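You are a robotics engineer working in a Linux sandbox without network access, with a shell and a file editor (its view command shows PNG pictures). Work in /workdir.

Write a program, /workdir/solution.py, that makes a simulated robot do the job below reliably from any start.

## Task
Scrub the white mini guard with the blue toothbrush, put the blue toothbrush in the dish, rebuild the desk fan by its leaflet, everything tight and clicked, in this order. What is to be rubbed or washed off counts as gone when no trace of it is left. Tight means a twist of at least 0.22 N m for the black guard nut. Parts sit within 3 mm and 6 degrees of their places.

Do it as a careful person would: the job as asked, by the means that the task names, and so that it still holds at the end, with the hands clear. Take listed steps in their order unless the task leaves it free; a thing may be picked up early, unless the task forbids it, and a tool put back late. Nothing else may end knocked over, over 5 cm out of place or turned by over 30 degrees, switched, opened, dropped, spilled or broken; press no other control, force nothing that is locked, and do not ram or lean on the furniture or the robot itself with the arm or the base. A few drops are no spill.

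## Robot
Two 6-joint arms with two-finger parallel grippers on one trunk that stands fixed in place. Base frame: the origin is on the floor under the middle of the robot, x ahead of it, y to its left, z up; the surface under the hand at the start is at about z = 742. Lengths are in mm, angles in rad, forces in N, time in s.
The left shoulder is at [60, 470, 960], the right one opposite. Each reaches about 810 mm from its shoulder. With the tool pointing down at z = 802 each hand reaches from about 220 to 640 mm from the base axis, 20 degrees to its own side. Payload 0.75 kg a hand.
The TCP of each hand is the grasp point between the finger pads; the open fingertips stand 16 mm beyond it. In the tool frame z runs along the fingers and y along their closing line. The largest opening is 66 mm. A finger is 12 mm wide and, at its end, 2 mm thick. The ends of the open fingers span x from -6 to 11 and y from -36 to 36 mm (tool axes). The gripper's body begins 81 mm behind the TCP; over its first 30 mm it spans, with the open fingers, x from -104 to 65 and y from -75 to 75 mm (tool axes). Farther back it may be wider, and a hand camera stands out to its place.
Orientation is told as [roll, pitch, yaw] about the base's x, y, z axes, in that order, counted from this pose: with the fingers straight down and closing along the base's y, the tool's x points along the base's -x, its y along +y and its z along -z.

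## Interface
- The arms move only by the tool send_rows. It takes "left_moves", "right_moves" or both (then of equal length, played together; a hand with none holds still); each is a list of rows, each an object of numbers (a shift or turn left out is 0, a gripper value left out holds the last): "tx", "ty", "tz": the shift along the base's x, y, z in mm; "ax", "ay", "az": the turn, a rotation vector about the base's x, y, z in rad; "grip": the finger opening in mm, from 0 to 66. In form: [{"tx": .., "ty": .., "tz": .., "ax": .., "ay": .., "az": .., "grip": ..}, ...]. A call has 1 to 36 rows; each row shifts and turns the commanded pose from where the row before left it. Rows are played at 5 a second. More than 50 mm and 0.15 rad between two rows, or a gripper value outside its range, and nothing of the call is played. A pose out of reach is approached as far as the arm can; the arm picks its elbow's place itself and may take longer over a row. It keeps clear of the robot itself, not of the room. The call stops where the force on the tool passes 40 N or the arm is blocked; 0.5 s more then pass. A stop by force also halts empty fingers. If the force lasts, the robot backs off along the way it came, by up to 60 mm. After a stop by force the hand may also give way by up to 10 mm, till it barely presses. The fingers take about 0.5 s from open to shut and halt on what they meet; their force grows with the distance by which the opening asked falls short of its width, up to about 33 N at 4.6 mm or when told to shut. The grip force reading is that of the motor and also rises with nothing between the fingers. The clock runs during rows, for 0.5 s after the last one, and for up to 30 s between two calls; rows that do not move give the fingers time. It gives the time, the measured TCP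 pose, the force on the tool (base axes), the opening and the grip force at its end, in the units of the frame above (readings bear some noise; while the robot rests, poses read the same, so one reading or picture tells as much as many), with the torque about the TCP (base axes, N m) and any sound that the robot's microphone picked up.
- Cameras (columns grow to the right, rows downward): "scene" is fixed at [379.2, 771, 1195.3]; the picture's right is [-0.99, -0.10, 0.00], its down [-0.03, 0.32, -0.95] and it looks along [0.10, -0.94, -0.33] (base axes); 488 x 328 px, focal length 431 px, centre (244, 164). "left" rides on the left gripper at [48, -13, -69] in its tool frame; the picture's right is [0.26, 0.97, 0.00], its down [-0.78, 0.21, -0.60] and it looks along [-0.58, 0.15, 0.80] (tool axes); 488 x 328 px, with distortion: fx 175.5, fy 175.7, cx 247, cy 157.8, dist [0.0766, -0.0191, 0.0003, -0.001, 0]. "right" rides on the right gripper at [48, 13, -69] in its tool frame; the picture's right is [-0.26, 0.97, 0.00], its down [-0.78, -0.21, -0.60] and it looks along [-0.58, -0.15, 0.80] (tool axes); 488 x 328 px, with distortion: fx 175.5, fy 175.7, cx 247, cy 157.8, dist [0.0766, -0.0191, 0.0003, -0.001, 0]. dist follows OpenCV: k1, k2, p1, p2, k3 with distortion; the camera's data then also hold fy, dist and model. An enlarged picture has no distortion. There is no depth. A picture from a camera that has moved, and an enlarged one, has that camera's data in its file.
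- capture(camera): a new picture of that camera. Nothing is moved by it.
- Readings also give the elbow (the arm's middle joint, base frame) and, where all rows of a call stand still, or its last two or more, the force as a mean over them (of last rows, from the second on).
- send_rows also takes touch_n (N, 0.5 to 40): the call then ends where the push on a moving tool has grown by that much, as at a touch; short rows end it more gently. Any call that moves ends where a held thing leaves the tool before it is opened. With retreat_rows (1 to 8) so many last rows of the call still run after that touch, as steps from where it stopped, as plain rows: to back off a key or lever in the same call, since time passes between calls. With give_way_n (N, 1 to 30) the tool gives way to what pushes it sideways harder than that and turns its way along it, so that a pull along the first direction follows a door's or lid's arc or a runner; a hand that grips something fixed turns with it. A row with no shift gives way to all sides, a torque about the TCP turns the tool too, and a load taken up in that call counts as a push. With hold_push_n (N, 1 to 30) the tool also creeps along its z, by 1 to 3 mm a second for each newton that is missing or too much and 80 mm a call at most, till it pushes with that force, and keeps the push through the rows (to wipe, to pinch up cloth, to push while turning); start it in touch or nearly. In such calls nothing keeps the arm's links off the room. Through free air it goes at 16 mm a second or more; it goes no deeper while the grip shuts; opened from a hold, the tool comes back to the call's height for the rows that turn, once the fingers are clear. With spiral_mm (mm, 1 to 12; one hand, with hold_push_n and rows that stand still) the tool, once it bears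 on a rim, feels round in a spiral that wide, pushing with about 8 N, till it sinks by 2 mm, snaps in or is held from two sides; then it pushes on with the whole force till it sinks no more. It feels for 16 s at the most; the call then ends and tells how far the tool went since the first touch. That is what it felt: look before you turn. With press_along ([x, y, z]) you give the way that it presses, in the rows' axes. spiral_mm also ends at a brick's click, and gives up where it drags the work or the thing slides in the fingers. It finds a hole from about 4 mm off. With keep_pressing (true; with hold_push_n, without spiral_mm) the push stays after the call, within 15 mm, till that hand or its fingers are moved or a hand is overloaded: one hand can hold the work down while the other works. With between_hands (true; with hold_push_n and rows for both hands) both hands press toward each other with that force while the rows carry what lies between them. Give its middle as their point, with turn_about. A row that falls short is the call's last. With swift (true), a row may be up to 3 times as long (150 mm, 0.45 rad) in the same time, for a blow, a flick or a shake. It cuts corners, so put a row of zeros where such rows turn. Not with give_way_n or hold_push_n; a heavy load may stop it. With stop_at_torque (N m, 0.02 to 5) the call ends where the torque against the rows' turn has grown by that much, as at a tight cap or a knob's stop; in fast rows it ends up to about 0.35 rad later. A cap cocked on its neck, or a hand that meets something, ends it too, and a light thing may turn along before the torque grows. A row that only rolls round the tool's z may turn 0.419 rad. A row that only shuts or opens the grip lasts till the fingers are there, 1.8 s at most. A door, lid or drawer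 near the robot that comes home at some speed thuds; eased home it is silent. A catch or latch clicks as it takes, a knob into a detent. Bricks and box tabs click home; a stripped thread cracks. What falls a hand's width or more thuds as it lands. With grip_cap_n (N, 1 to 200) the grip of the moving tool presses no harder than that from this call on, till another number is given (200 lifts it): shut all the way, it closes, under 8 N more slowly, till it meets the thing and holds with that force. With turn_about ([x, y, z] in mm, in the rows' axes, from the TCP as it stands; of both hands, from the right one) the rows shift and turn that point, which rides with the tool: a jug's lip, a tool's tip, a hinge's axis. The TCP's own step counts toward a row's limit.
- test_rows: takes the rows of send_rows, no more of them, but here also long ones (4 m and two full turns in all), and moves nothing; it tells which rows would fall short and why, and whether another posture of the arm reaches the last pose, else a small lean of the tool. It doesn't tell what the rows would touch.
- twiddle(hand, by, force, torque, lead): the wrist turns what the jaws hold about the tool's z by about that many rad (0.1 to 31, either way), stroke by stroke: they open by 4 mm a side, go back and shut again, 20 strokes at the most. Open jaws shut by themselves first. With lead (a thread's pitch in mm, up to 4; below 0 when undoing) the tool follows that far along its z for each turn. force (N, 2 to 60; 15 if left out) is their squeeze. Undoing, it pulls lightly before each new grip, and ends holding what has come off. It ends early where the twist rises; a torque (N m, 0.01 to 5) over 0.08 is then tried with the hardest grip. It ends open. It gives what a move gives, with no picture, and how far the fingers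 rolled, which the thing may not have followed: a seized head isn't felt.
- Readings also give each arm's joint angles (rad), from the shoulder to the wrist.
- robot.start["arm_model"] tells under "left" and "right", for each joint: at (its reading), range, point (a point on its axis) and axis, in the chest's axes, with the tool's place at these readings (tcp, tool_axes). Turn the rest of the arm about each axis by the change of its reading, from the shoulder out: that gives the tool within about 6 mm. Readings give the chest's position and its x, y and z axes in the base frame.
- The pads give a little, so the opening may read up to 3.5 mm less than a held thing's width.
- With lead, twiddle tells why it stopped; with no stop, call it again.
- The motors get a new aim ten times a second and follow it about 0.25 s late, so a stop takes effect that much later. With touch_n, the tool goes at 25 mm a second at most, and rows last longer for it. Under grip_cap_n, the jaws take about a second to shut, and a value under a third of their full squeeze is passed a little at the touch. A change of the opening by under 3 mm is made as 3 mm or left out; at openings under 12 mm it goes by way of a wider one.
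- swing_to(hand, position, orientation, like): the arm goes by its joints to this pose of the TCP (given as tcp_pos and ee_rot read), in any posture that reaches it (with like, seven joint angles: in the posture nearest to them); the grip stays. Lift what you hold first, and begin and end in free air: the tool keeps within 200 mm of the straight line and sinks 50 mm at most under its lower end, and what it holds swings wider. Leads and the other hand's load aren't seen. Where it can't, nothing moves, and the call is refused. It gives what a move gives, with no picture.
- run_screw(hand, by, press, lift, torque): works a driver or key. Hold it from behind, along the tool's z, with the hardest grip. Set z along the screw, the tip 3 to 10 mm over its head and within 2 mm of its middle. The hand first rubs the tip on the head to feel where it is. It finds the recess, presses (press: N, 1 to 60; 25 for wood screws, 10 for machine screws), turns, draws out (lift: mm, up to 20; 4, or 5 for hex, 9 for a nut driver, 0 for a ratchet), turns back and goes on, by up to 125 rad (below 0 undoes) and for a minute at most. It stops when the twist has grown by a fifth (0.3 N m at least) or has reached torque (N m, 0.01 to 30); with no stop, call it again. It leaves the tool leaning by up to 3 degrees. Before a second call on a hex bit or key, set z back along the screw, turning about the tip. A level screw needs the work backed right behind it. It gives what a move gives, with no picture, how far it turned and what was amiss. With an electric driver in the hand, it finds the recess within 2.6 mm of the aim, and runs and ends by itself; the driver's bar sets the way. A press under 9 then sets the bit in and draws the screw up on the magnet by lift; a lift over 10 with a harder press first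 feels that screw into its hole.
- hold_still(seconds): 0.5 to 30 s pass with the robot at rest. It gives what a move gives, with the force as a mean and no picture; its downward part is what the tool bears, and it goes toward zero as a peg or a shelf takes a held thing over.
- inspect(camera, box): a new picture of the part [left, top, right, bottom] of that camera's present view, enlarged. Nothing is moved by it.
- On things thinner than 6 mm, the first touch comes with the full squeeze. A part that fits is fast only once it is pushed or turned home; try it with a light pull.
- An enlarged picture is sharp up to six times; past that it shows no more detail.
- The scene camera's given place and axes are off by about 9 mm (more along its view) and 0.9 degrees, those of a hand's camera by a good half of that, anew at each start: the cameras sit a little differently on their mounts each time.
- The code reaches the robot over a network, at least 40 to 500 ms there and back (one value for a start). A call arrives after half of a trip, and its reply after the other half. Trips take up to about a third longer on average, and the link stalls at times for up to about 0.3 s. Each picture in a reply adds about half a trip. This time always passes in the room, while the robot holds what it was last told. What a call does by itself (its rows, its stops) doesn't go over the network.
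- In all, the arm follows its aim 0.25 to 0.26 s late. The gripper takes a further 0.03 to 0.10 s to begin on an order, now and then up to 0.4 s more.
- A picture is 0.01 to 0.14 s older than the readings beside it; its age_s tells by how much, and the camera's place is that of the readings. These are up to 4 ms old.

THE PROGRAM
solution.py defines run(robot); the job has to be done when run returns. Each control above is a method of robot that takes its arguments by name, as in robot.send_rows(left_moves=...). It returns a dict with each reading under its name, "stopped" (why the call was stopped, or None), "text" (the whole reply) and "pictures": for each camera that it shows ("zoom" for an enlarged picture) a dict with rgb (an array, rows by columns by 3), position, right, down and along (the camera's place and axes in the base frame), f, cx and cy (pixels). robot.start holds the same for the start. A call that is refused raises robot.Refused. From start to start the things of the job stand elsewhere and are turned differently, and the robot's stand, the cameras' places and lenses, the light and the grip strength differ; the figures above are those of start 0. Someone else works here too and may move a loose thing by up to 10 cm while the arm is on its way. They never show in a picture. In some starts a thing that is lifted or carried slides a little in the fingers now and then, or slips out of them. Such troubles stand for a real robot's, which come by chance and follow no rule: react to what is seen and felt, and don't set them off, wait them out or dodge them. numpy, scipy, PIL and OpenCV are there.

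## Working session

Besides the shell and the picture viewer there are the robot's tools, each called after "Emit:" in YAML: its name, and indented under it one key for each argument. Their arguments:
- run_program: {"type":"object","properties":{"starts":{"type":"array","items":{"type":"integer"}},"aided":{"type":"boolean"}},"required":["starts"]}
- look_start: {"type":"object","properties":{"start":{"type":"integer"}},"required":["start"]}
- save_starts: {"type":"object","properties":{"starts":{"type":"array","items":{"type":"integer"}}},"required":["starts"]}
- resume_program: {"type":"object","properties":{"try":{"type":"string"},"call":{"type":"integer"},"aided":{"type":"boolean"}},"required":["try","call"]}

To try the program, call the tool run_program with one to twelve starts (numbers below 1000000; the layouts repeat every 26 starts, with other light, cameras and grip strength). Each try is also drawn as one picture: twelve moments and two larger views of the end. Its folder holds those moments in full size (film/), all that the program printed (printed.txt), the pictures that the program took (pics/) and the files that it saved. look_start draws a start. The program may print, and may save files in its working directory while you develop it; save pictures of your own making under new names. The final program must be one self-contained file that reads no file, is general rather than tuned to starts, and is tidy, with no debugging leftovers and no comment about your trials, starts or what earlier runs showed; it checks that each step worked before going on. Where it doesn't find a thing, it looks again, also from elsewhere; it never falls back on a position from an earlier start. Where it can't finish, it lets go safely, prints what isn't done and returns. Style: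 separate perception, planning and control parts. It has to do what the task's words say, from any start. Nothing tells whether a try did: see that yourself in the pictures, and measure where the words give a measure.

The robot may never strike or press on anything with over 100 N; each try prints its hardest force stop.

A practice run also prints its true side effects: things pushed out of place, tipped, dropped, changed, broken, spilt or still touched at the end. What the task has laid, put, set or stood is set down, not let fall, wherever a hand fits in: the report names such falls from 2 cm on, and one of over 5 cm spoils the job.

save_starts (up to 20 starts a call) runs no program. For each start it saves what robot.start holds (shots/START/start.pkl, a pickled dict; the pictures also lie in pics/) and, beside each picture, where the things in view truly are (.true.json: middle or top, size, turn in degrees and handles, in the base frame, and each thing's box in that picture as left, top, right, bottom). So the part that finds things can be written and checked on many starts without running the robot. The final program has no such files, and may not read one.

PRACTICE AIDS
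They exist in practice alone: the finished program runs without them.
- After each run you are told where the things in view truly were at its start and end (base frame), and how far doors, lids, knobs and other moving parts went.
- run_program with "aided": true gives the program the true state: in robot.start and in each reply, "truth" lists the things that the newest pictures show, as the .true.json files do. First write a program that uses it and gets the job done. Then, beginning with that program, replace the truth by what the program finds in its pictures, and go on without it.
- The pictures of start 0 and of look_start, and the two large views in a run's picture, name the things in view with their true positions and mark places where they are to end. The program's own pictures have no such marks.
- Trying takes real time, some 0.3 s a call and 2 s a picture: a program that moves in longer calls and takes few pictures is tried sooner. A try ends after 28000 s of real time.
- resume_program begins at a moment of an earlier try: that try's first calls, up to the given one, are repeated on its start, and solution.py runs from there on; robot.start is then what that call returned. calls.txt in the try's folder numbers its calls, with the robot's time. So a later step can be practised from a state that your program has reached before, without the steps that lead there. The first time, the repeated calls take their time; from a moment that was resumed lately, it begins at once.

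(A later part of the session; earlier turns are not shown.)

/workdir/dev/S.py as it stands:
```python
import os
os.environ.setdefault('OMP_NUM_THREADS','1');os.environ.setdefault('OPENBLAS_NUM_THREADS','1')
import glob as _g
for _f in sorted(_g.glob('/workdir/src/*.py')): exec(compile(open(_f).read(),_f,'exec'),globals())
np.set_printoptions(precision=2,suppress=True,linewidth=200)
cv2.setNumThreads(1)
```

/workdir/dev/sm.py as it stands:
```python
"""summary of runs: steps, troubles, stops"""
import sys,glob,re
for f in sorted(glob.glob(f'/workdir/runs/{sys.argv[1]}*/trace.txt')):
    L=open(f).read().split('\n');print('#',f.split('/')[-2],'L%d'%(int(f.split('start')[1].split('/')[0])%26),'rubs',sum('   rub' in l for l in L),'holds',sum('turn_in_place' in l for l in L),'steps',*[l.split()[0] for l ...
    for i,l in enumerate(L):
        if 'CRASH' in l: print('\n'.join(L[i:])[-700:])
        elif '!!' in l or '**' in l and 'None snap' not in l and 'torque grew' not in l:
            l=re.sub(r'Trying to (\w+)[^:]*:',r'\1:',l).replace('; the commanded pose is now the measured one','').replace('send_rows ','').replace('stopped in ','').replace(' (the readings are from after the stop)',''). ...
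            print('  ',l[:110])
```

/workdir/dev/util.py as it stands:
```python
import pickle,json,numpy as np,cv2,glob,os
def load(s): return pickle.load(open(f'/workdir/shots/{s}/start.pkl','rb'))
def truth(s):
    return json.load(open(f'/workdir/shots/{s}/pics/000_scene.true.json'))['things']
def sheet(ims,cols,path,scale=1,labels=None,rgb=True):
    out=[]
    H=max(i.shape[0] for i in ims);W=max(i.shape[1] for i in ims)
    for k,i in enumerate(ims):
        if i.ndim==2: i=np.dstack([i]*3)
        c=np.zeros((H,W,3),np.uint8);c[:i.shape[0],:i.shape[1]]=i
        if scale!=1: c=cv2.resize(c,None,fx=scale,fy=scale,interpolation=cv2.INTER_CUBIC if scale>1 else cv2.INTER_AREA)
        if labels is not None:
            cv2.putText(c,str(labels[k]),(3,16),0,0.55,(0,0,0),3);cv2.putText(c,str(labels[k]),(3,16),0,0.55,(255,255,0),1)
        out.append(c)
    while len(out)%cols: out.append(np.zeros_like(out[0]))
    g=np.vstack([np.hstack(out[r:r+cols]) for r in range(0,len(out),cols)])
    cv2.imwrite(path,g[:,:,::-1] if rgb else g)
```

Emit:
run_program:
  starts: [192,193,194,195,196,197,198,199,200,201,202,203]

```text
start 192: the program ran to its end; ended at 1248 s after 783 calls; force stops 0; side effects: none; picture: runs/069_start192/film.png
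truly, at the start (base frame, mm): blue toothbrush middle [491.0, -348.0, 759.0], turned -179.0 degrees; white mini guard middle [422.0, 47.0, 769.0], turned -87.0 degrees; dish top [325.0, -221.0, 746.0], turned -90.0 degrees; teal front guard middle [675.0, -211.0, 765.0], turned -180.0 degrees; black guard nut middle [647.0, 189.0, 749.0], turned 98.0 degrees; yellow impeller middle [663.0, 62.0, 762.0], turned -82.0 degrees; orange rim cap middle [498.0, 201.0, 750.0], turned 112.0 degrees; orange rim cap middle [543.0, -243.0, 750.0], turned 94.0 degrees; dish middle [325.0, -221.0, 748.0], turned -90.0 degrees; brush rest middle [461.0, -349.0, 752.0], turned -89.0 degrees; brass thumb nut middle [315.0, 250.0, 749.0], turned 90.0 degrees; yellow shaft cap middle [368.0, 251.0, 753.0], turned 90.0 degrees; brown lead middle [493.0, -486.0, 751.0]; brass thumb nut middle [315.0, 302.0, 749.0], turned 90.0 degrees; white thermal fuse middle [368.0, 306.0, 754.0], turned -90.0 degrees; blue lead middle [565.0, -486.0, 751.0]
truly, at the end (base frame, mm): blue toothbrush middle [329.0, -218.0, 752.0], turned 89.0 degrees; white mini guard middle [445.0, -195.0, 864.0], turned 90.0 degrees; dish top [325.0, -221.0, 746.0], turned -90.0 degrees; teal front guard middle [445.0, -195.0, 898.0], turned -89.0 degrees; black guard nut middle [445.0, -196.0, 846.0], turned 1.0 degrees; yellow impeller middle [444.0, -192.0, 877.0], turned 155.0 degrees; orange rim cap middle [558.0, -195.0, 887.0], turned 82.0 degrees; orange rim cap middle [332.0, -196.0, 887.0], turned 65.0 degrees; brass thumb nut middle [315.0, 406.0, 749.0], turned 90.0 degrees; blue bearing cover middle [380.0, 454.0, 754.0], turned 90.0 degrees; brass thumb nut middle [315.0, 354.0, 749.0], turned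 90.0 degrees; black capacitor middle [377.0, 368.0, 757.0], turned -90.0 degrees; white thermal fuse middle [368.0, 306.0, 754.0], turned -90.0 degrees; rear motor frame middle [490.0, 466.0, 796.0], turned -90.0 degrees; brown plug middle [475.0, -579.0, 770.0], turned 90.0 degrees; brush rest middle [461.0, -349.0, 752.0], turned -89.0 degrees

start 193: the program ran to its end; ended at 1898 s after 1107 calls; force stops 0; side effects: none; picture: runs/069_start193/film.png
truly, at the start (base frame, mm): blue toothbrush middle [430.0, -298.0, 759.0], turned 179.0 degrees; white mini guard middle [377.0, 119.0, 769.0], turned -90.0 degrees; dish top [275.0, -171.0, 746.0], turned -90.0 degrees; teal front guard middle [625.0, -161.0, 765.0], turned -180.0 degrees; black guard nut middle [471.0, -24.0, 749.0], turned 179.0 degrees; yellow impeller middle [629.0, 151.0, 762.0], turned 106.0 degrees; orange rim cap middle [558.0, 32.0, 750.0], turned 113.0 degrees; orange rim cap middle [369.0, -60.0, 750.0], turned 166.0 degrees; dish middle [275.0, -171.0, 748.0], turned -90.0 degrees; yellow shaft cap middle [318.0, 301.0, 753.0], turned 90.0 degrees; brush rest middle [401.0, -297.0, 752.0], turned -91.0 degrees; brass thumb nut middle [265.0, 300.0, 749.0], turned 90.0 degrees; front motor shield middle [400.0, 331.0, 756.0], turned -90.0 degrees; rotor middle [515.0, 321.0, 820.0], turned 90.0 degrees; white thermal fuse middle [318.0, 356.0, 754.0], turned -90.0 degrees; brass thumb nut middle [265.0, 352.0, 749.0], turned 90.0 degrees
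truly, at the end (base frame, mm): blue toothbrush middle [280.0, -166.0, 752.0], turned 88.0 degrees; white mini guard middle [395.0, -145.0, 864.0], turned -90.0 degrees; dish top [275.0, -171.0, 746.0], turned -90.0 degrees; teal front guard middle [395.0, -146.0, 898.0], turned -90.0 degrees; black guard nut middle [395.0, -146.0, 846.0], turned 154.0 degrees; yellow impeller middle [397.0, -142.0, 877.0], turned 100.0 degrees; orange rim cap middle [508.0, -145.0, 887.0], turned -2.0 degrees; orange rim cap middle [282.0, -145.0, 887.0], turned 63.0 degrees; brass thumb nut middle [265.0, 456.0, 749.0], turned 90.0 degrees; brass thumb nut middle [265.0, 404.0, 749.0], turned 90.0 degrees; brass thumb nut middle [265.0, 352.0, 749.0], turned 90.0 degrees; rear motor frame middle [440.0, 516.0, 796.0], turned -90.0 degrees; front motor shield middle [400.0, 331.0, 756.0], turned -90.0 degrees; brown lead middle [443.0, -436.0, 751.0]; brown plug middle [461.0, -529.0, 770.0], turned 90.0 degrees; yellow shaft cap middle [318.0, 301.0, 753.0], turned 90.0 degrees

start 194: the program ran to its end; ended at 1462 s after 909 calls; force stops 0; side effects: none; picture: runs/069_start194/film.png
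truly, at the start (base frame, mm): blue toothbrush middle [467.0, -208.0, 759.0], turned -177.0 degrees; white mini guard middle [404.0, 180.0, 769.0], turned -12.0 degrees; dish top [325.0, -121.0, 746.0], turned -90.0 degrees; teal front guard middle [675.0, -111.0, 765.0], turned -180.0 degrees; black guard nut middle [655.0, 269.0, 749.0], turned -15.0 degrees; yellow impeller middle [645.0, 112.0, 762.0], turned -8.0 degrees; orange rim cap middle [442.0, 11.0, 750.0], turned 53.0 degrees; orange rim cap middle [484.0, -7.0, 750.0], turned 56.0 degrees; dish middle [325.0, -121.0, 748.0], turned -90.0 degrees; brush rest middle [438.0, -210.0, 752.0], turned -87.0 degrees; brass thumb nut middle [315.0, 350.0, 749.0], turned 90.0 degrees; yellow shaft cap middle [368.0, 351.0, 753.0], turned 90.0 degrees; brass thumb nut middle [315.0, 402.0, 749.0], turned 90.0 degrees; white thermal fuse middle [368.0, 406.0, 754.0], turned -90.0 degrees; front motor shield middle [450.0, 381.0, 756.0], turned -90.0 degrees
truly, at the end (base frame, mm): blue toothbrush middle [330.0, -117.0, 752.0], turned 89.0 degrees; white mini guard middle [444.0, -96.0, 864.0], turned 91.0 degrees; dish top [325.0, -121.0, 746.0], turned -90.0 degrees; teal front guard middle [444.0, -96.0, 898.0], turned 91.0 degrees; black guard nut middle [445.0, -96.0, 846.0], turned -73.0 degrees; yellow impeller middle [446.0, -100.0, 877.0], turned -30.0 degrees; orange rim cap middle [331.0, -97.0, 887.0], turned 117.0 degrees; white thermal fuse middle [368.0, 406.0, 754.0], turned -90.0 degrees; brass thumb nut middle [315.0, 350.0, 749.0], turned 90.0 degrees; yellow shaft cap middle [368.0, 351.0, 753.0], turned 90.0 degrees; brown plug middle [475.0, -479.0, 770.0], turned 90.0 degrees;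 front motor shield middle [450.0, 381.0, 756.0], turned -90.0 degrees; brown plug middle [511.0, -479.0, 770.0], turned 90.0 degrees; brown lead middle [493.0, -386.0, 751.0]; rear motor frame middle [490.0, 566.0, 796.0], turned -90.0 degrees; rotor middle [565.0, 371.0, 820.0], turned 90.0 degrees

start 195: the program ran to its end; ended at 1565 s after 826 calls; force stops 0; side effects: none; picture: runs/069_start195/film.png
truly, at the start (base frame, mm): blue toothbrush middle [433.0, -293.0, 759.0], turned 177.0 degrees; white mini guard middle [385.0, 119.0, 769.0], turned 84.0 degrees; dish top [275.0, -171.0, 746.0], turned -90.0 degrees; teal front guard middle [625.0, -161.0, 765.0], turned -180.0 degrees; black guard nut middle [670.0, 237.0, 749.0], turned -35.0 degrees; yellow impeller middle [637.0, 93.0, 762.0], turned 110.0 degrees; orange rim cap middle [423.0, -43.0, 750.0], turned -26.0 degrees; orange rim cap middle [382.0, -33.0, 750.0], turned 84.0 degrees; dish middle [275.0, -171.0, 748.0], turned -90.0 degrees; yellow shaft cap middle [318.0, 301.0, 753.0], turned 90.0 degrees; brass thumb nut middle [265.0, 300.0, 749.0], turned 90.0 degrees; brush rest middle [404.0, -292.0, 752.0], turned -93.0 degrees; front motor shield middle [400.0, 331.0, 756.0], turned -90.0 degrees; white thermal fuse middle [318.0, 356.0, 754.0], turned -90.0 degrees; rotor middle [515.0, 321.0, 820.0], turned 90.0 degrees; brass thumb nut middle [265.0, 352.0, 749.0], turned 90.0 degrees
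truly, at the end (base frame, mm): blue toothbrush middle [285.0, -170.0, 752.0], turned 84.0 degrees; white mini guard middle [395.0, -146.0, 864.0], turned -89.0 degrees; dish top [275.0, -171.0, 746.0], turned -90.0 degrees; teal front guard middle [396.0, -147.0, 898.0], turned 91.0 degrees; black guard nut middle [395.0, -146.0, 846.0], turned -172.0 degrees; yellow impeller middle [398.0, -143.0, 877.0], turned 86.0 degrees; orange rim cap middle [282.0, -149.0, 887.0], turned -66.0 degrees; orange rim cap middle [508.0, -144.0, 887.0], turned 32.0 degrees; black capacitor middle [327.0, 418.0, 757.0], turned -90.0 degrees; white thermal fuse middle [318.0, 356.0, 754.0], turned -90.0 degrees; brown plug middle [425.0, -529.0, 770.0], turned 90.0 degrees; rear motor frame middle [440.0, 516.0, 796.0], turned -90.0 degrees; yellow shaft cap middle [318.0, 301.0, 753.0], turned 90.0 degrees; brown lead middle [443.0, -436.0, 751.0]; front motor shield middle [400.0, 331.0, 756.0], turned -90.0 degrees; brown plug middle [461.0, -529.0, 770.0], turned 90.0 degrees

start 196: the program ran to its end; ended at 1492 s after 815 calls; force stops 0; side effects: none; picture: runs/069_start196/film.png
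truly, at the start (base frame, mm): blue toothbrush middle [474.0, -308.0, 759.0], turned -179.0 degrees; white mini guard middle [372.0, 59.0, 769.0], turned -15.0 degrees; dish top [325.0, -221.0, 746.0], turned -90.0 degrees; teal front guard middle [675.0, -211.0, 765.0], turned -180.0 degrees; black guard nut middle [643.0, 171.0, 749.0], turned -83.0 degrees; yellow impeller middle [624.0, 33.0, 762.0], turned 115.0 degrees; stator middle [460.0, 651.0, 763.0], turned -90.0 degrees; blue bearing cover middle [380.0, 454.0, 754.0], turned 90.0 degrees; rear motor frame middle [490.0, 466.0, 796.0], turned -90.0 degrees; brown lead middle [493.0, -486.0, 751.0]; brass thumb nut middle [315.0, 406.0, 749.0], turned 90.0 degrees; black capacitor middle [377.0, 368.0, 757.0], turned -90.0 degrees
truly, at the end (base frame, mm): blue toothbrush middle [331.0, -217.0, 752.0], turned 86.0 degrees; white mini guard middle [445.0, -195.0, 864.0], turned 90.0 degrees; dish top [325.0, -221.0, 746.0], turned -90.0 degrees; teal front guard middle [445.0, -196.0, 898.0], turned -89.0 degrees; black guard nut middle [445.0, -196.0, 846.0], turned -176.0 degrees; yellow impeller middle [445.0, -192.0, 877.0], turned 132.0 degrees; orange rim cap middle [558.0, -194.0, 887.0], turned -167.0 degrees; orange rim cap middle [332.0, -196.0, 887.0], turned 2.0 degrees; brass thumb nut middle [315.0, 406.0, 749.0], turned 90.0 degrees; blue bearing cover middle [380.0, 454.0, 754.0], turned 90.0 degrees; black capacitor middle [377.0, 368.0, 757.0], turned -90.0 degrees; brass thumb nut middle [315.0, 354.0, 749.0], turned 90.0 degrees; brass thumb nut middle [315.0, 302.0, 749.0], turned 90.0 degrees; white thermal fuse middle [368.0, 306.0, 754.0], turned -90.0 degrees; rear motor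 frame middle [490.0, 466.0, 796.0], turned -90.0 degrees; brown lead middle [493.0, -486.0, 751.0]

start 197: the program ran to its end; ended at 1289 s after 854 calls; force stops 0; side effects: none; picture: runs/069_start197/film.png
truly, at the start (base frame, mm): blue toothbrush middle [419.0, -282.0, 759.0], turned -177.0 degrees; white mini guard middle [383.0, 91.0, 769.0], turned -93.0 degrees; dish top [275.0, -171.0, 746.0], turned -90.0 degrees; teal front guard middle [625.0, -161.0, 765.0], turned -180.0 degrees; black guard nut middle [578.0, 242.0, 749.0], turned 134.0 degrees; yellow impeller middle [637.0, 85.0, 762.0], turned 111.0 degrees; orange rim cap middle [343.0, -69.0, 750.0], turned 154.0 degrees; orange rim cap middle [399.0, 267.0, 750.0], turned 2.0 degrees; dish middle [275.0, -171.0, 748.0], turned -90.0 degrees; brush rest middle [390.0, -284.0, 752.0], turned -87.0 degrees; yellow shaft cap middle [318.0, 301.0, 753.0], turned 90.0 degrees; brass thumb nut middle [265.0, 300.0, 749.0], turned 90.0 degrees; front motor shield middle [400.0, 331.0, 756.0], turned -90.0 degrees; white thermal fuse middle [318.0, 356.0, 754.0], turned -90.0 degrees; rotor middle [515.0, 321.0, 820.0], turned 90.0 degrees; brass thumb nut middle [265.0, 352.0, 749.0], turned 90.0 degrees
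truly, at the end (base frame, mm): blue toothbrush middle [277.0, -168.0, 752.0], turned 89.0 degrees; white mini guard middle [395.0, -145.0, 864.0], turned -91.0 degrees; dish top [275.0, -171.0, 746.0], turned -90.0 degrees; teal front guard middle [395.0, -146.0, 898.0], turned -90.0 degrees; black guard nut middle [395.0, -146.0, 846.0], turned -8.0 degrees; yellow impeller middle [398.0, -143.0, 877.0], turned 87.0 degrees; orange rim cap middle [282.0, -144.0, 887.0], turned 53.0 degrees; orange rim cap middle [508.0, -146.0, 887.0], turned 2.0 degrees; black capacitor middle [327.0, 418.0, 757.0], turned -90.0 degrees; blue bearing cover middle [330.0, 504.0, 754.0], turned 90.0 degrees; brass thumb nut middle [265.0, 404.0, 749.0], turned 90.0 degrees; white thermal fuse middle [318.0, 356.0, 754.0], turned -90.0 degrees; brown plug middle [425.0, -529.0, 770.0], turned 90.0 degrees; brass thumb nut middle [265.0, 352.0, 749.0], turned 90.0 degrees; rear motor frame middle [440.0, 516.0, 796.0], turned -90.0 degrees; brown lead middle [443.0, -436.0, 751.0]

start 198: the program ran to its end; ended at 1209 s after 782 calls; force stops 0; side effects: none; picture: runs/069_start198/film.png
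truly, at the start (base frame, mm): blue toothbrush middle [425.0, -289.0, 759.0], turned -176.0 degrees; white mini guard middle [392.0, 104.0, 769.0], turned -92.0 degrees; dish top [275.0, -171.0, 746.0], turned -90.0 degrees; teal front guard middle [625.0, -161.0, 765.0], turned -180.0 degrees; black guard nut middle [391.0, -51.0, 749.0], turned 108.0 degrees; yellow impeller middle [622.0, 117.0, 762.0], turned 95.0 degrees; orange rim cap middle [487.0, -97.0, 750.0], turned -170.0 degrees; orange rim cap middle [294.0, -32.0, 750.0], turned 84.0 degrees; dish middle [275.0, -171.0, 748.0], turned -90.0 degrees; brush rest middle [396.0, -291.0, 752.0], turned -86.0 degrees; brass thumb nut middle [265.0, 300.0, 749.0], turned 90.0 degrees; yellow shaft cap middle [318.0, 301.0, 753.0], turned 90.0 degrees; brass thumb nut middle [265.0, 352.0, 749.0], turned 90.0 degrees; white thermal fuse middle [318.0, 356.0, 754.0], turned -90.0 degrees; front motor shield middle [400.0, 331.0, 756.0], turned -90.0 degrees; rotor middle [515.0, 321.0, 820.0], turned 90.0 degrees
truly, at the end (base frame, mm): blue toothbrush middle [285.0, -170.0, 752.0], turned 84.0 degrees; white mini guard middle [396.0, -145.0, 864.0], turned -90.0 degrees; dish top [275.0, -171.0, 746.0], turned -90.0 degrees; teal front guard middle [395.0, -145.0, 898.0], turned -90.0 degrees; black guard nut middle [395.0, -146.0, 846.0], turned -18.0 degrees; yellow impeller middle [398.0, -143.0, 877.0], turned 90.0 degrees; orange rim cap middle [283.0, -145.0, 887.0], turned -67.0 degrees; orange rim cap middle [509.0, -145.0, 887.0], turned -179.0 degrees; black capacitor middle [327.0, 418.0, 757.0], turned -90.0 degrees; brass thumb nut middle [265.0, 404.0, 749.0], turned 90.0 degrees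; white thermal fuse middle [318.0, 356.0, 754.0], turned -90.0 degrees; brass thumb nut middle [265.0, 352.0, 749.0], turned 90.0 degrees; brown plug middle [425.0, -529.0, 770.0], turned 90.0 degrees; front motor shield middle [400.0, 331.0, 756.0], turned -90.0 degrees; yellow shaft cap middle [318.0, 301.0, 753.0], turned 90.0 degrees; brown lead middle [443.0, -436.0, 751.0]

start 199: the program ran to its end; ended at 1710 s after 1015 calls; force stops 0; side effects: none; picture: runs/069_start199/film.png
truly, at the start (base frame, mm): blue toothbrush middle [536.0, -195.0, 759.0], turned 180.0 degrees; white mini guard middle [403.0, 223.0, 769.0], turned 101.0 degrees; dish top [325.0, -71.0, 746.0], turned -90.0 degrees; teal front guard middle [675.0, -61.0, 765.0], turned -180.0 degrees; black guard nut middle [585.0, 302.0, 749.0], turned 90.0 degrees; yellow impeller middle [687.0, 193.0, 762.0], turned 110.0 degrees; orange rim cap middle [473.0, 62.0, 750.0], turned -20.0 degrees; orange rim cap middle [405.0, 56.0, 750.0], turned -76.0 degrees; dish middle [325.0, -71.0, 748.0], turned -90.0 degrees; brush rest middle [507.0, -195.0, 752.0], turned -90.0 degrees; yellow shaft cap middle [368.0, 401.0, 753.0], turned 90.0 degrees; brass thumb nut middle [315.0, 400.0, 749.0], turned 90.0 degrees; brass thumb nut middle [315.0, 452.0, 749.0], turned 90.0 degrees; white thermal fuse middle [368.0, 456.0, 754.0], turned -90.0 degrees; front motor shield middle [450.0, 431.0, 756.0], turned -90.0 degrees; brown lead middle [493.0, -336.0, 751.0]
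truly, at the end (base frame, mm): blue toothbrush middle [327.0, -70.0, 752.0], turned 90.0 degrees; white mini guard middle [445.0, -46.0, 864.0], turned 88.0 degrees; dish top [325.0, -71.0, 746.0], turned -90.0 degrees; teal front guard middle [446.0, -46.0, 898.0], turned -92.0 degrees; black guard nut middle [445.0, -46.0, 846.0], turned 15.0 degrees; yellow impeller middle [449.0, -44.0, 877.0], turned 80.0 degrees; orange rim cap middle [332.0, -42.0, 887.0], turned 38.0 degrees; orange rim cap middle [558.0, -50.0, 887.0], turned -144.0 degrees; brass thumb nut middle [315.0, 400.0, 749.0], turned 90.0 degrees; white thermal fuse middle [368.0, 456.0, 754.0], turned -90.0 degrees; yellow shaft cap middle [368.0, 401.0, 753.0], turned 90.0 degrees; front motor shield middle [450.0, 431.0, 756.0], turned -90.0 degrees; blue bearing cover middle [380.0, 604.0, 754.0], turned 90.0 degrees; brown lead middle [493.0, -336.0, 751.0]; rotor middle [565.0, 421.0, 820.0], turned 90.0 degrees; blue plug middle [547.0, -429.0, 770.0], turned 90.0 degrees

start 200: the program ran to its end; ended at 1372 s after 896 calls; force stops 0; side effects: none; picture: runs/069_start200/film.png
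truly, at the start (base frame, mm): blue toothbrush middle [470.0, -290.0, 759.0], turned -172.0 degrees; white mini guard middle [405.0, 95.0, 769.0], turned 92.0 degrees; dish top [325.0, -221.0, 746.0], turned -90.0 degrees; teal front guard middle [675.0, -211.0, 765.0], turned -180.0 degrees; black guard nut middle [663.0, 190.0, 749.0], turned 43.0 degrees; yellow impeller middle [651.0, 40.0, 762.0], turned 50.0 degrees; orange rim cap middle [542.0, -95.0, 750.0], turned 40.0 degrees; orange rim cap middle [418.0, -94.0, 750.0], turned 155.0 degrees; dish middle [325.0, -221.0, 748.0], turned -90.0 degrees; brush rest middle [441.0, -294.0, 752.0], turned -82.0 degrees; brass thumb nut middle [315.0, 250.0, 749.0], turned 90.0 degrees; yellow shaft cap middle [368.0, 251.0, 753.0], turned 90.0 degrees; brass thumb nut middle [315.0, 302.0, 749.0], turned 90.0 degrees; white thermal fuse middle [368.0, 306.0, 754.0], turned -90.0 degrees; front motor shield middle [450.0, 281.0, 756.0], turned -90.0 degrees; brass thumb nut middle [315.0, 354.0, 749.0], turned 90.0 degrees
truly, at the end (base frame, mm): blue toothbrush middle [330.0, -217.0, 752.0], turned 88.0 degrees; white mini guard middle [445.0, -195.0, 864.0], turned 90.0 degrees; dish top [325.0, -221.0, 746.0], turned -90.0 degrees; teal front guard middle [445.0, -195.0, 898.0], turned -90.0 degrees; black guard nut middle [445.0, -196.0, 846.0], turned -46.0 degrees; yellow impeller middle [446.0, -200.0, 877.0], turned -34.0 degrees; orange rim cap middle [332.0, -194.0, 887.0], turned -21.0 degrees; orange rim cap middle [558.0, -196.0, 887.0], turned 96.0 degrees; brass thumb nut middle [315.0, 406.0, 749.0], turned 90.0 degrees; blue bearing cover middle [380.0, 454.0, 754.0], turned 90.0 degrees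; brass thumb nut middle [315.0, 354.0, 749.0], turned 90.0 degrees; black capacitor middle [377.0, 368.0, 757.0], turned -90.0 degrees; brass thumb nut middle [315.0, 302.0, 749.0], turned 90.0 degrees; white thermal fuse middle [368.0, 306.0, 754.0], turned -90.0 degrees; rear motor frame middle [490.0, 466.0, 796.0], turned -90.0 degrees; brown lead middle [493.0, -486.0, 751.0]

start 201: the program ran to its end; ended at 1653 s after 830 calls; force stops 0; side effects: none; picture: runs/069_start201/film.png
truly, at the start (base frame, mm): blue toothbrush middle [479.0, -236.0, 759.0], turned -180.0 degrees; white mini guard middle [416.0, 162.0, 769.0], turned -84.0 degrees; dish top [325.0, -121.0, 746.0], turned -90.0 degrees; teal front guard middle [675.0, -111.0, 765.0], turned -180.0 degrees; black guard nut middle [617.0, 301.0, 749.0], turned 94.0 degrees; yellow impeller middle [661.0, 140.0, 762.0], turned 113.0 degrees; orange rim cap middle [525.0, 15.0, 750.0], turned 49.0 degrees; orange rim cap middle [387.0, -186.0, 750.0], turned 120.0 degrees; rotor middle [565.0, 371.0, 820.0], turned 90.0 degrees; yellow shaft cap middle [368.0, 351.0, 753.0], turned 90.0 degrees; front motor shield middle [450.0, 381.0, 756.0], turned -90.0 degrees; brass thumb nut middle [315.0, 350.0, 749.0], turned 90.0 degrees; white thermal fuse middle [368.0, 406.0, 754.0], turned -90.0 degrees; dish middle [325.0, -121.0, 748.0], turned -90.0 degrees; brass thumb nut middle [315.0, 402.0, 749.0], turned 90.0 degrees; drilled block middle [565.0, 371.0, 764.0], turned 90.0 degrees
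truly, at the end (base frame, mm): blue toothbrush middle [335.0, -119.0, 752.0], turned 84.0 degrees; white mini guard middle [445.0, -95.0, 864.0], turned -90.0 degrees; dish top [325.0, -121.0, 746.0], turned -90.0 degrees; teal front guard middle [445.0, -95.0, 898.0], turned 91.0 degrees; black guard nut middle [445.0, -96.0, 846.0], turned -60.0 degrees; yellow impeller middle [448.0, -93.0, 877.0], turned 91.0 degrees; orange rim cap middle [514.0, 245.0, 750.0], turned 5.0 degrees; brass thumb nut middle [315.0, 454.0, 749.0], turned 90.0 degrees; brass thumb nut middle [315.0, 402.0, 749.0], turned 90.0 degrees; dish middle [325.0, -121.0, 748.0], turned -90.0 degrees; black capacitor middle [377.0, 468.0, 757.0], turned -90.0 degrees; white thermal fuse middle [368.0, 406.0, 754.0], turned -90.0 degrees; brass thumb nut middle [315.0, 506.0, 749.0], turned 90.0 degrees; brass thumb nut middle [315.0, 350.0, 749.0], turned 90.0 degrees; yellow shaft cap middle [368.0, 351.0, 753.0], turned 90.0 degrees; blue bearing cover middle [380.0, 554.0, 754.0], turned 90.0 degrees

start 202: the program ran to its end; ended at 1346 s after 841 calls; force stops 0; side effects: none; picture: runs/069_start202/film.png
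truly, at the start (base frame, mm): blue toothbrush middle [418.0, -278.0, 759.0], turned 168.0 degrees; white mini guard middle [397.0, 97.0, 769.0], turned -89.0 degrees; dish top [275.0, -171.0, 746.0], turned -90.0 degrees; teal front guard middle [625.0, -161.0, 765.0], turned -180.0 degrees; black guard nut middle [648.0, 239.0, 749.0], turned -15.0 degrees; yellow impeller middle [625.0, 99.0, 762.0], turned 102.0 degrees; orange rim cap middle [480.0, 232.0, 750.0], turned 132.0 degrees; orange rim cap middle [374.0, -214.0, 750.0], turned -34.0 degrees; dish middle [275.0, -171.0, 748.0], turned -90.0 degrees; yellow shaft cap middle [318.0, 301.0, 753.0], turned 90.0 degrees; brush rest middle [389.0, -272.0, 752.0], turned -102.0 degrees; brass thumb nut middle [265.0, 300.0, 749.0], turned 90.0 degrees; front motor shield middle [400.0, 331.0, 756.0], turned -90.0 degrees; white thermal fuse middle [318.0, 356.0, 754.0], turned -90.0 degrees; rotor middle [515.0, 321.0, 820.0], turned 90.0 degrees; brass thumb nut middle [265.0, 352.0, 749.0], turned 90.0 degrees
truly, at the end (base frame, mm): blue toothbrush middle [278.0, -168.0, 752.0], turned 89.0 degrees; white mini guard middle [394.0, -146.0, 864.0], turned -90.0 degrees; dish top [275.0, -171.0, 746.0], turned -90.0 degrees; teal front guard middle [395.0, -145.0, 898.0], turned -90.0 degrees; black guard nut middle [395.0, -146.0, 846.0], turned -85.0 degrees; yellow impeller middle [398.0, -143.0, 877.0], turned 90.0 degrees; orange rim cap middle [507.0, -146.0, 887.0], turned 98.0 degrees; orange rim cap middle [281.0, -145.0, 887.0], turned -63.0 degrees; black capacitor middle [327.0, 418.0, 757.0], turned -90.0 degrees; blue bearing cover middle [330.0, 504.0, 754.0], turned 90.0 degrees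; brass thumb nut middle [265.0, 404.0, 749.0], turned 90.0 degrees; white thermal fuse middle [318.0, 356.0, 754.0], turned -90.0 degrees; brass thumb nut middle [265.0, 352.0, 749.0], turned 90.0 degrees; brown plug middle [425.0, -529.0, 770.0], turned 90.0 degrees; rear motor frame middle [440.0, 516.0, 796.0], turned -90.0 degrees; yellow shaft cap middle [318.0, 301.0, 753.0], turned 90.0 degrees

start 203: the program ran to its end; ended at 1567 s after 984 calls; force stops 0; side effects: none; picture: runs/069_start203/film.png
truly, at the start (base frame, mm): blue toothbrush middle [470.0, -199.0, 759.0], turned -172.0 degrees; white mini guard middle [410.0, 176.0, 769.0], turned -81.0 degrees; dish top [325.0, -121.0, 746.0], turned -90.0 degrees; teal front guard middle [675.0, -111.0, 765.0], turned -180.0 degrees; black guard nut middle [606.0, 262.0, 749.0], turned 88.0 degrees; yellow impeller middle [667.0, 122.0, 762.0], turned 108.0 degrees; orange rim cap middle [681.0, 313.0, 750.0], turned 97.0 degrees; orange rim cap middle [538.0, -61.0, 750.0], turned -43.0 degrees; dish middle [325.0, -121.0, 748.0], turned -90.0 degrees; yellow shaft cap middle [368.0, 351.0, 753.0], turned 90.0 degrees; brass thumb nut middle [315.0, 350.0, 749.0], turned 90.0 degrees; front motor shield middle [450.0, 381.0, 756.0], turned -90.0 degrees; white thermal fuse middle [368.0, 406.0, 754.0], turned -90.0 degrees; brush rest middle [441.0, -204.0, 752.0], turned -82.0 degrees; rotor middle [565.0, 371.0, 820.0], turned 90.0 degrees; brass thumb nut middle [315.0, 402.0, 749.0], turned 90.0 degrees
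truly, at the end (base frame, mm): blue toothbrush middle [329.0, -119.0, 752.0], turned 88.0 degrees; white mini guard middle [445.0, -96.0, 864.0], turned 91.0 degrees; dish top [325.0, -121.0, 746.0], turned -90.0 degrees; teal front guard middle [445.0, -96.0, 898.0], turned 91.0 degrees; black guard nut middle [445.0, -96.0, 846.0], turned -35.0 degrees; yellow impeller middle [448.0, -93.0, 877.0], turned 84.0 degrees; orange rim cap middle [558.0, -94.0, 887.0], turned -55.0 degrees; orange rim cap middle [332.0, -98.0, 887.0], turned -28.0 degrees; brass thumb nut middle [315.0, 402.0, 749.0], turned 90.0 degrees; white thermal fuse middle [368.0, 406.0, 754.0], turned -90.0 degrees; yellow shaft cap middle [368.0, 351.0, 753.0], turned 90.0 degrees; brown plug middle [475.0, -479.0, 770.0], turned 90.0 degrees; front motor shield middle [450.0, 381.0, 756.0], turned -90.0 degrees; brown plug middle [511.0, -479.0, 770.0], turned 90.0 degrees; brown lead middle [493.0, -386.0, 751.0]; rotor middle [565.0, 371.0, 820.0], turned 90.0 degrees
```

```bash
cd /workdir; python3 dev/sm.py 069 | sed 's/ steps.*//'
```

```text
# 069_start192 L10 rubs 10 holds 3
   783 1248 !! The job is done.
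# 069_start193 L11 rubs 9 holds 4
   131 191 !! scrub: white mini guard is not where it was.
   164 263 ** thud
   205 319 !! scrub: blue toothbrush is not where it was.
   1107 1897 !! The job is done.
# 069_start194 L12 rubs 9 holds 4
   365 652 !! put: blue toothbrush is not where it was.
   510 872 !! mount: white mini guard is not where it was.
   909 1462 !! The job is done.
# 069_start195 L13 rubs 9 holds 4
   653 1277 !! mount: teal front guard is not where it was.
   719 1408 !! mount: teal front guard does not sit in its place.
   826 1565 !! The job is done.
# 069_start196 L14 rubs 9 holds 3
   815 1492 !! The job is done.
# 069_start197 L15 rubs 9 holds 4
   213 350 !! scrub: white mini guard is not where it was.
   854 1289 !! The job is done.
# 069_start198 L16 rubs 9 holds 5
   782 1209 !! The job is done.
# 069_start199 L17 rubs 9 holds 4
   801 1376 !! click: orange rim cap has shifted too far in fingers.
   889 1516 !! click: orange rim cap has shifted too far in fingers.
   1015 1710 !! The job is done.
# 069_start200 L18 rubs 9 holds 4
   701 1136 !! click: yellow impeller is not where it was.
   896 1372 !! The job is done.
# 069_start201 L19 rubs 9 holds 5
   787 1575 ** row 10 (left hand): held thing left tool thud
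   787 1575 !! click: left hand was stopped: row 10 (left hand): held thing left tool.
   820 1634 !! click: no hand can get at fallen rim cap.
   822 1640 !! click: no hand can get at fallen rim cap.
   824 1643 !! click: no hand can get at fallen rim cap.
   826 1646 !! click: no hand can get at fallen rim cap.
   828 1650 !! click: no hand can get at fallen rim cap.
   830 1653 !! click: no hand can get at fallen rim cap.
# 069_start202 L20 rubs 9 holds 4
   330 607 !! put: blue toothbrush is not where it was.
   841 1346 !! The job is done.
# 069_start203 L21 rubs 10 holds 5
   129 163 ** row 4 (right hand): held thing left tool
   129 163 !! scrub: right hand was stopped: row 4 (right hand): held thing left tool.
   485 839 !! put: blue toothbrush is not where it was.
   984 1566 !! The job is done.
```

```bash
cd /workdir; t(){ awk -v a=$2 -v b=$3 '$1>=a && $1<=b' runs/069_start$1/trace.txt | grep -v 'best_match\|dust\|settle' | cut -c1-135; echo; }; t 201 770 820; t 193 155 206 | head -8;  t 199 790 801; t 199 880 889; t 195 700 730; cd dev; W=380 C=4 python3 rec.py 069_start201 820
```

```text
770 1541   relax release [556.3 -91.1 901.5] [2.6, 0.9, -5.0] 0.06
773 1546 ===== click the near rim cap on cpu 63
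773 1546 pick orange rim cap left cost 10 lean 0.60 [534.8  44.8 741.1] -> [332.5 -94.5 878.8]
780 1562   fit orange pick 1.00/0.4 at [536.2  44.7 741.2] d 1.4 -0.1 0.1 /0 -0 0
782 1565   fit orange take 1.00/0.4 at [536.1  44.8 741.2] d -0.1 0.1 0.0 /-0 0 -0
785 1570   took 14.6
786 1572 fit_on
787 1575 ** send_rows stopped in row 10 (left hand): the held thing left the tool; the commanded pose is now the measured one thud
787 1575 !! Trying to click the near rim cap on: the left hand was stopped: stopped in row 10 (left hand): the held thing left the tool
787 1575 recover
789 1578 search
820 1634     end -0.13 0.21
820 1634     end -0.06 0.02
820 1634    examined orange rim cap 0.64 [398.  -34.3 893.5] yaw 0.75 roll 0.00 tilt 1.57
820 1634 !! Trying to click the near rim cap on: no hand can get at the fallen rim cap.
820 1634 recover

161 255    examined white mini guard 0.91 [448.  147.3 744.9] yaw 3.13 roll -0.00 tilt 0.01
161 255 pick white mini guard right cost 1 lean 0.43 [448.  147.3 744.9] -> [350.  130.  743.7]
164 263 ** send_rows None thud
168 269   fit white pick 0.92/0.7 at [447.7 148.  745.4] d -0.3 0.7 0.5 /5 -2 3
170 271   fit white take 0.95/0.7 at [447.6 148.1 745.6] d -0.1 0.1 0.2 /1 -1 0
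175 278   took 2.0
176 279 set_down
181 284   held white 0.93 at [347.9 124.5 762.5] d 0.2 -4.3 -3.6 /-50 28 -27
791 1365   held orange 1.00 at [559.9 -49.2 899.4] d -0.2 0.1 0.2 /-3 39 2
797 1373   descend True -1.5 0.7 2.7 /3 -3 1 [-4.7, -2.3, 6.5]
798 1373   held orange 0.78 at [560.2 -48.4 882.2] d 0.8 -0.3 2.2 /-5 37 2
801 1376   held orange 1.00 at [560.2 -48.7 900.8] d -0.3 0.5 -2.6 /7 34 -1
801 1376 !! Trying to click the far rim cap on: the orange rim cap has shifted too far in the fingers.
801 1376 recover

883 1509    feel [-1.   0.4  7.6] [-2.4, -1.4, 4.0]
885 1514   descend True -1.0 0.3 5.9 /3 -2 2 [-9.1, -7.7, 5.7]
886 1514   held orange 0.77 at [558.9 -48.5 883.2] d -1.1 -0.0 -0.1 /-5 26 3
889 1516   held orange 1.00 at [562.5 -48.5 904.9] d 0.9 0.1 -0.8 /11 112 -4
889 1516 !! Trying to click the far rim cap on: the orange rim cap has shifted too far in the fingers.
889 1516 recover

703 1384   held teal 0.85 at [ 398.9 -143.4  903.8] d -0.6 1.2 -0.1 /-2 4 -2
709 1394   descend True -0.8 -0.5 -0.0 /5 -2 -2 [-0.2, 0.5, 2.7]
710 1394   held teal 0.85 at [ 399.8 -144.8  875.7] d 0.3 -0.4 0.2 /-9 -5 0
710 1394   relax release [ 399.9 -145.9  930.4] [-0.2, 0.5, 2.7] -0.07
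719 1408   fit teal measure 0.75/0.4 at [ 399.4 -144.6  875.9] d -0.4 0.2 0.2 /4 6 6
719 1408 !! Trying to mount the teal guard: the teal front guard does not sit in its place.
719 1408 recover
721 1412 pick teal front guard right cost 0 lean 0.01 [ 399.4 -144.6  875.9] -> [ 400.1 -144.2  875.6]
725 1416   fit teal pick 0.92/0.9 at [ 399.5 -144.8  875.5] d 0.2 -0.1 -0.3 /-2 0 -0
727 1419   fit teal take 0.90/0.9 at [ 399.4 -144.6  875.6] d -0.2 0.2 0.0 /-2 1 1
```

View /workdir/v/a.png

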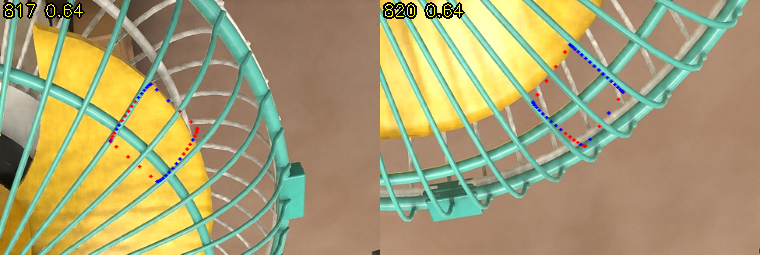

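```bash
cd /workdir; wc -l src/*.py; cat build.sh
```

```text
    18 src/00_head.py
   197 src/10_geometry.py
    40 src/12_solids.py
   222 src/20_views.py
   186 src/30_fit.py
   123 src/32_find.py
   236 src/35_parts.py
   130 src/38_bench.py
   383 src/50_plan.py
   265 src/60_arm.py
   315 src/70_hands.py
   347 src/80_job.py
  2462 total
#!/bin/bash
# ./build.sh final | ./build.sh [install args, e.g. "resume=('027_start14','impeller'),stop='teal'"]
cd /workdir
if [ "$1" = final ]; then cat src/*.py | grep -v '#DEV$' > solution.py; else
(echo "import os;os.environ['OMP_NUM_THREADS']=os.environ['OPENBLAS_NUM_THREADS']='1'"; cat src/*.py; echo "import sys;sys.path.insert(0,'/workdir/dev');import spy;spy.install(globals(),$1)") > solution.py; fi
mkdir -p /tmp/chk && cd /tmp/chk && python3 /workdir/solution.py
```

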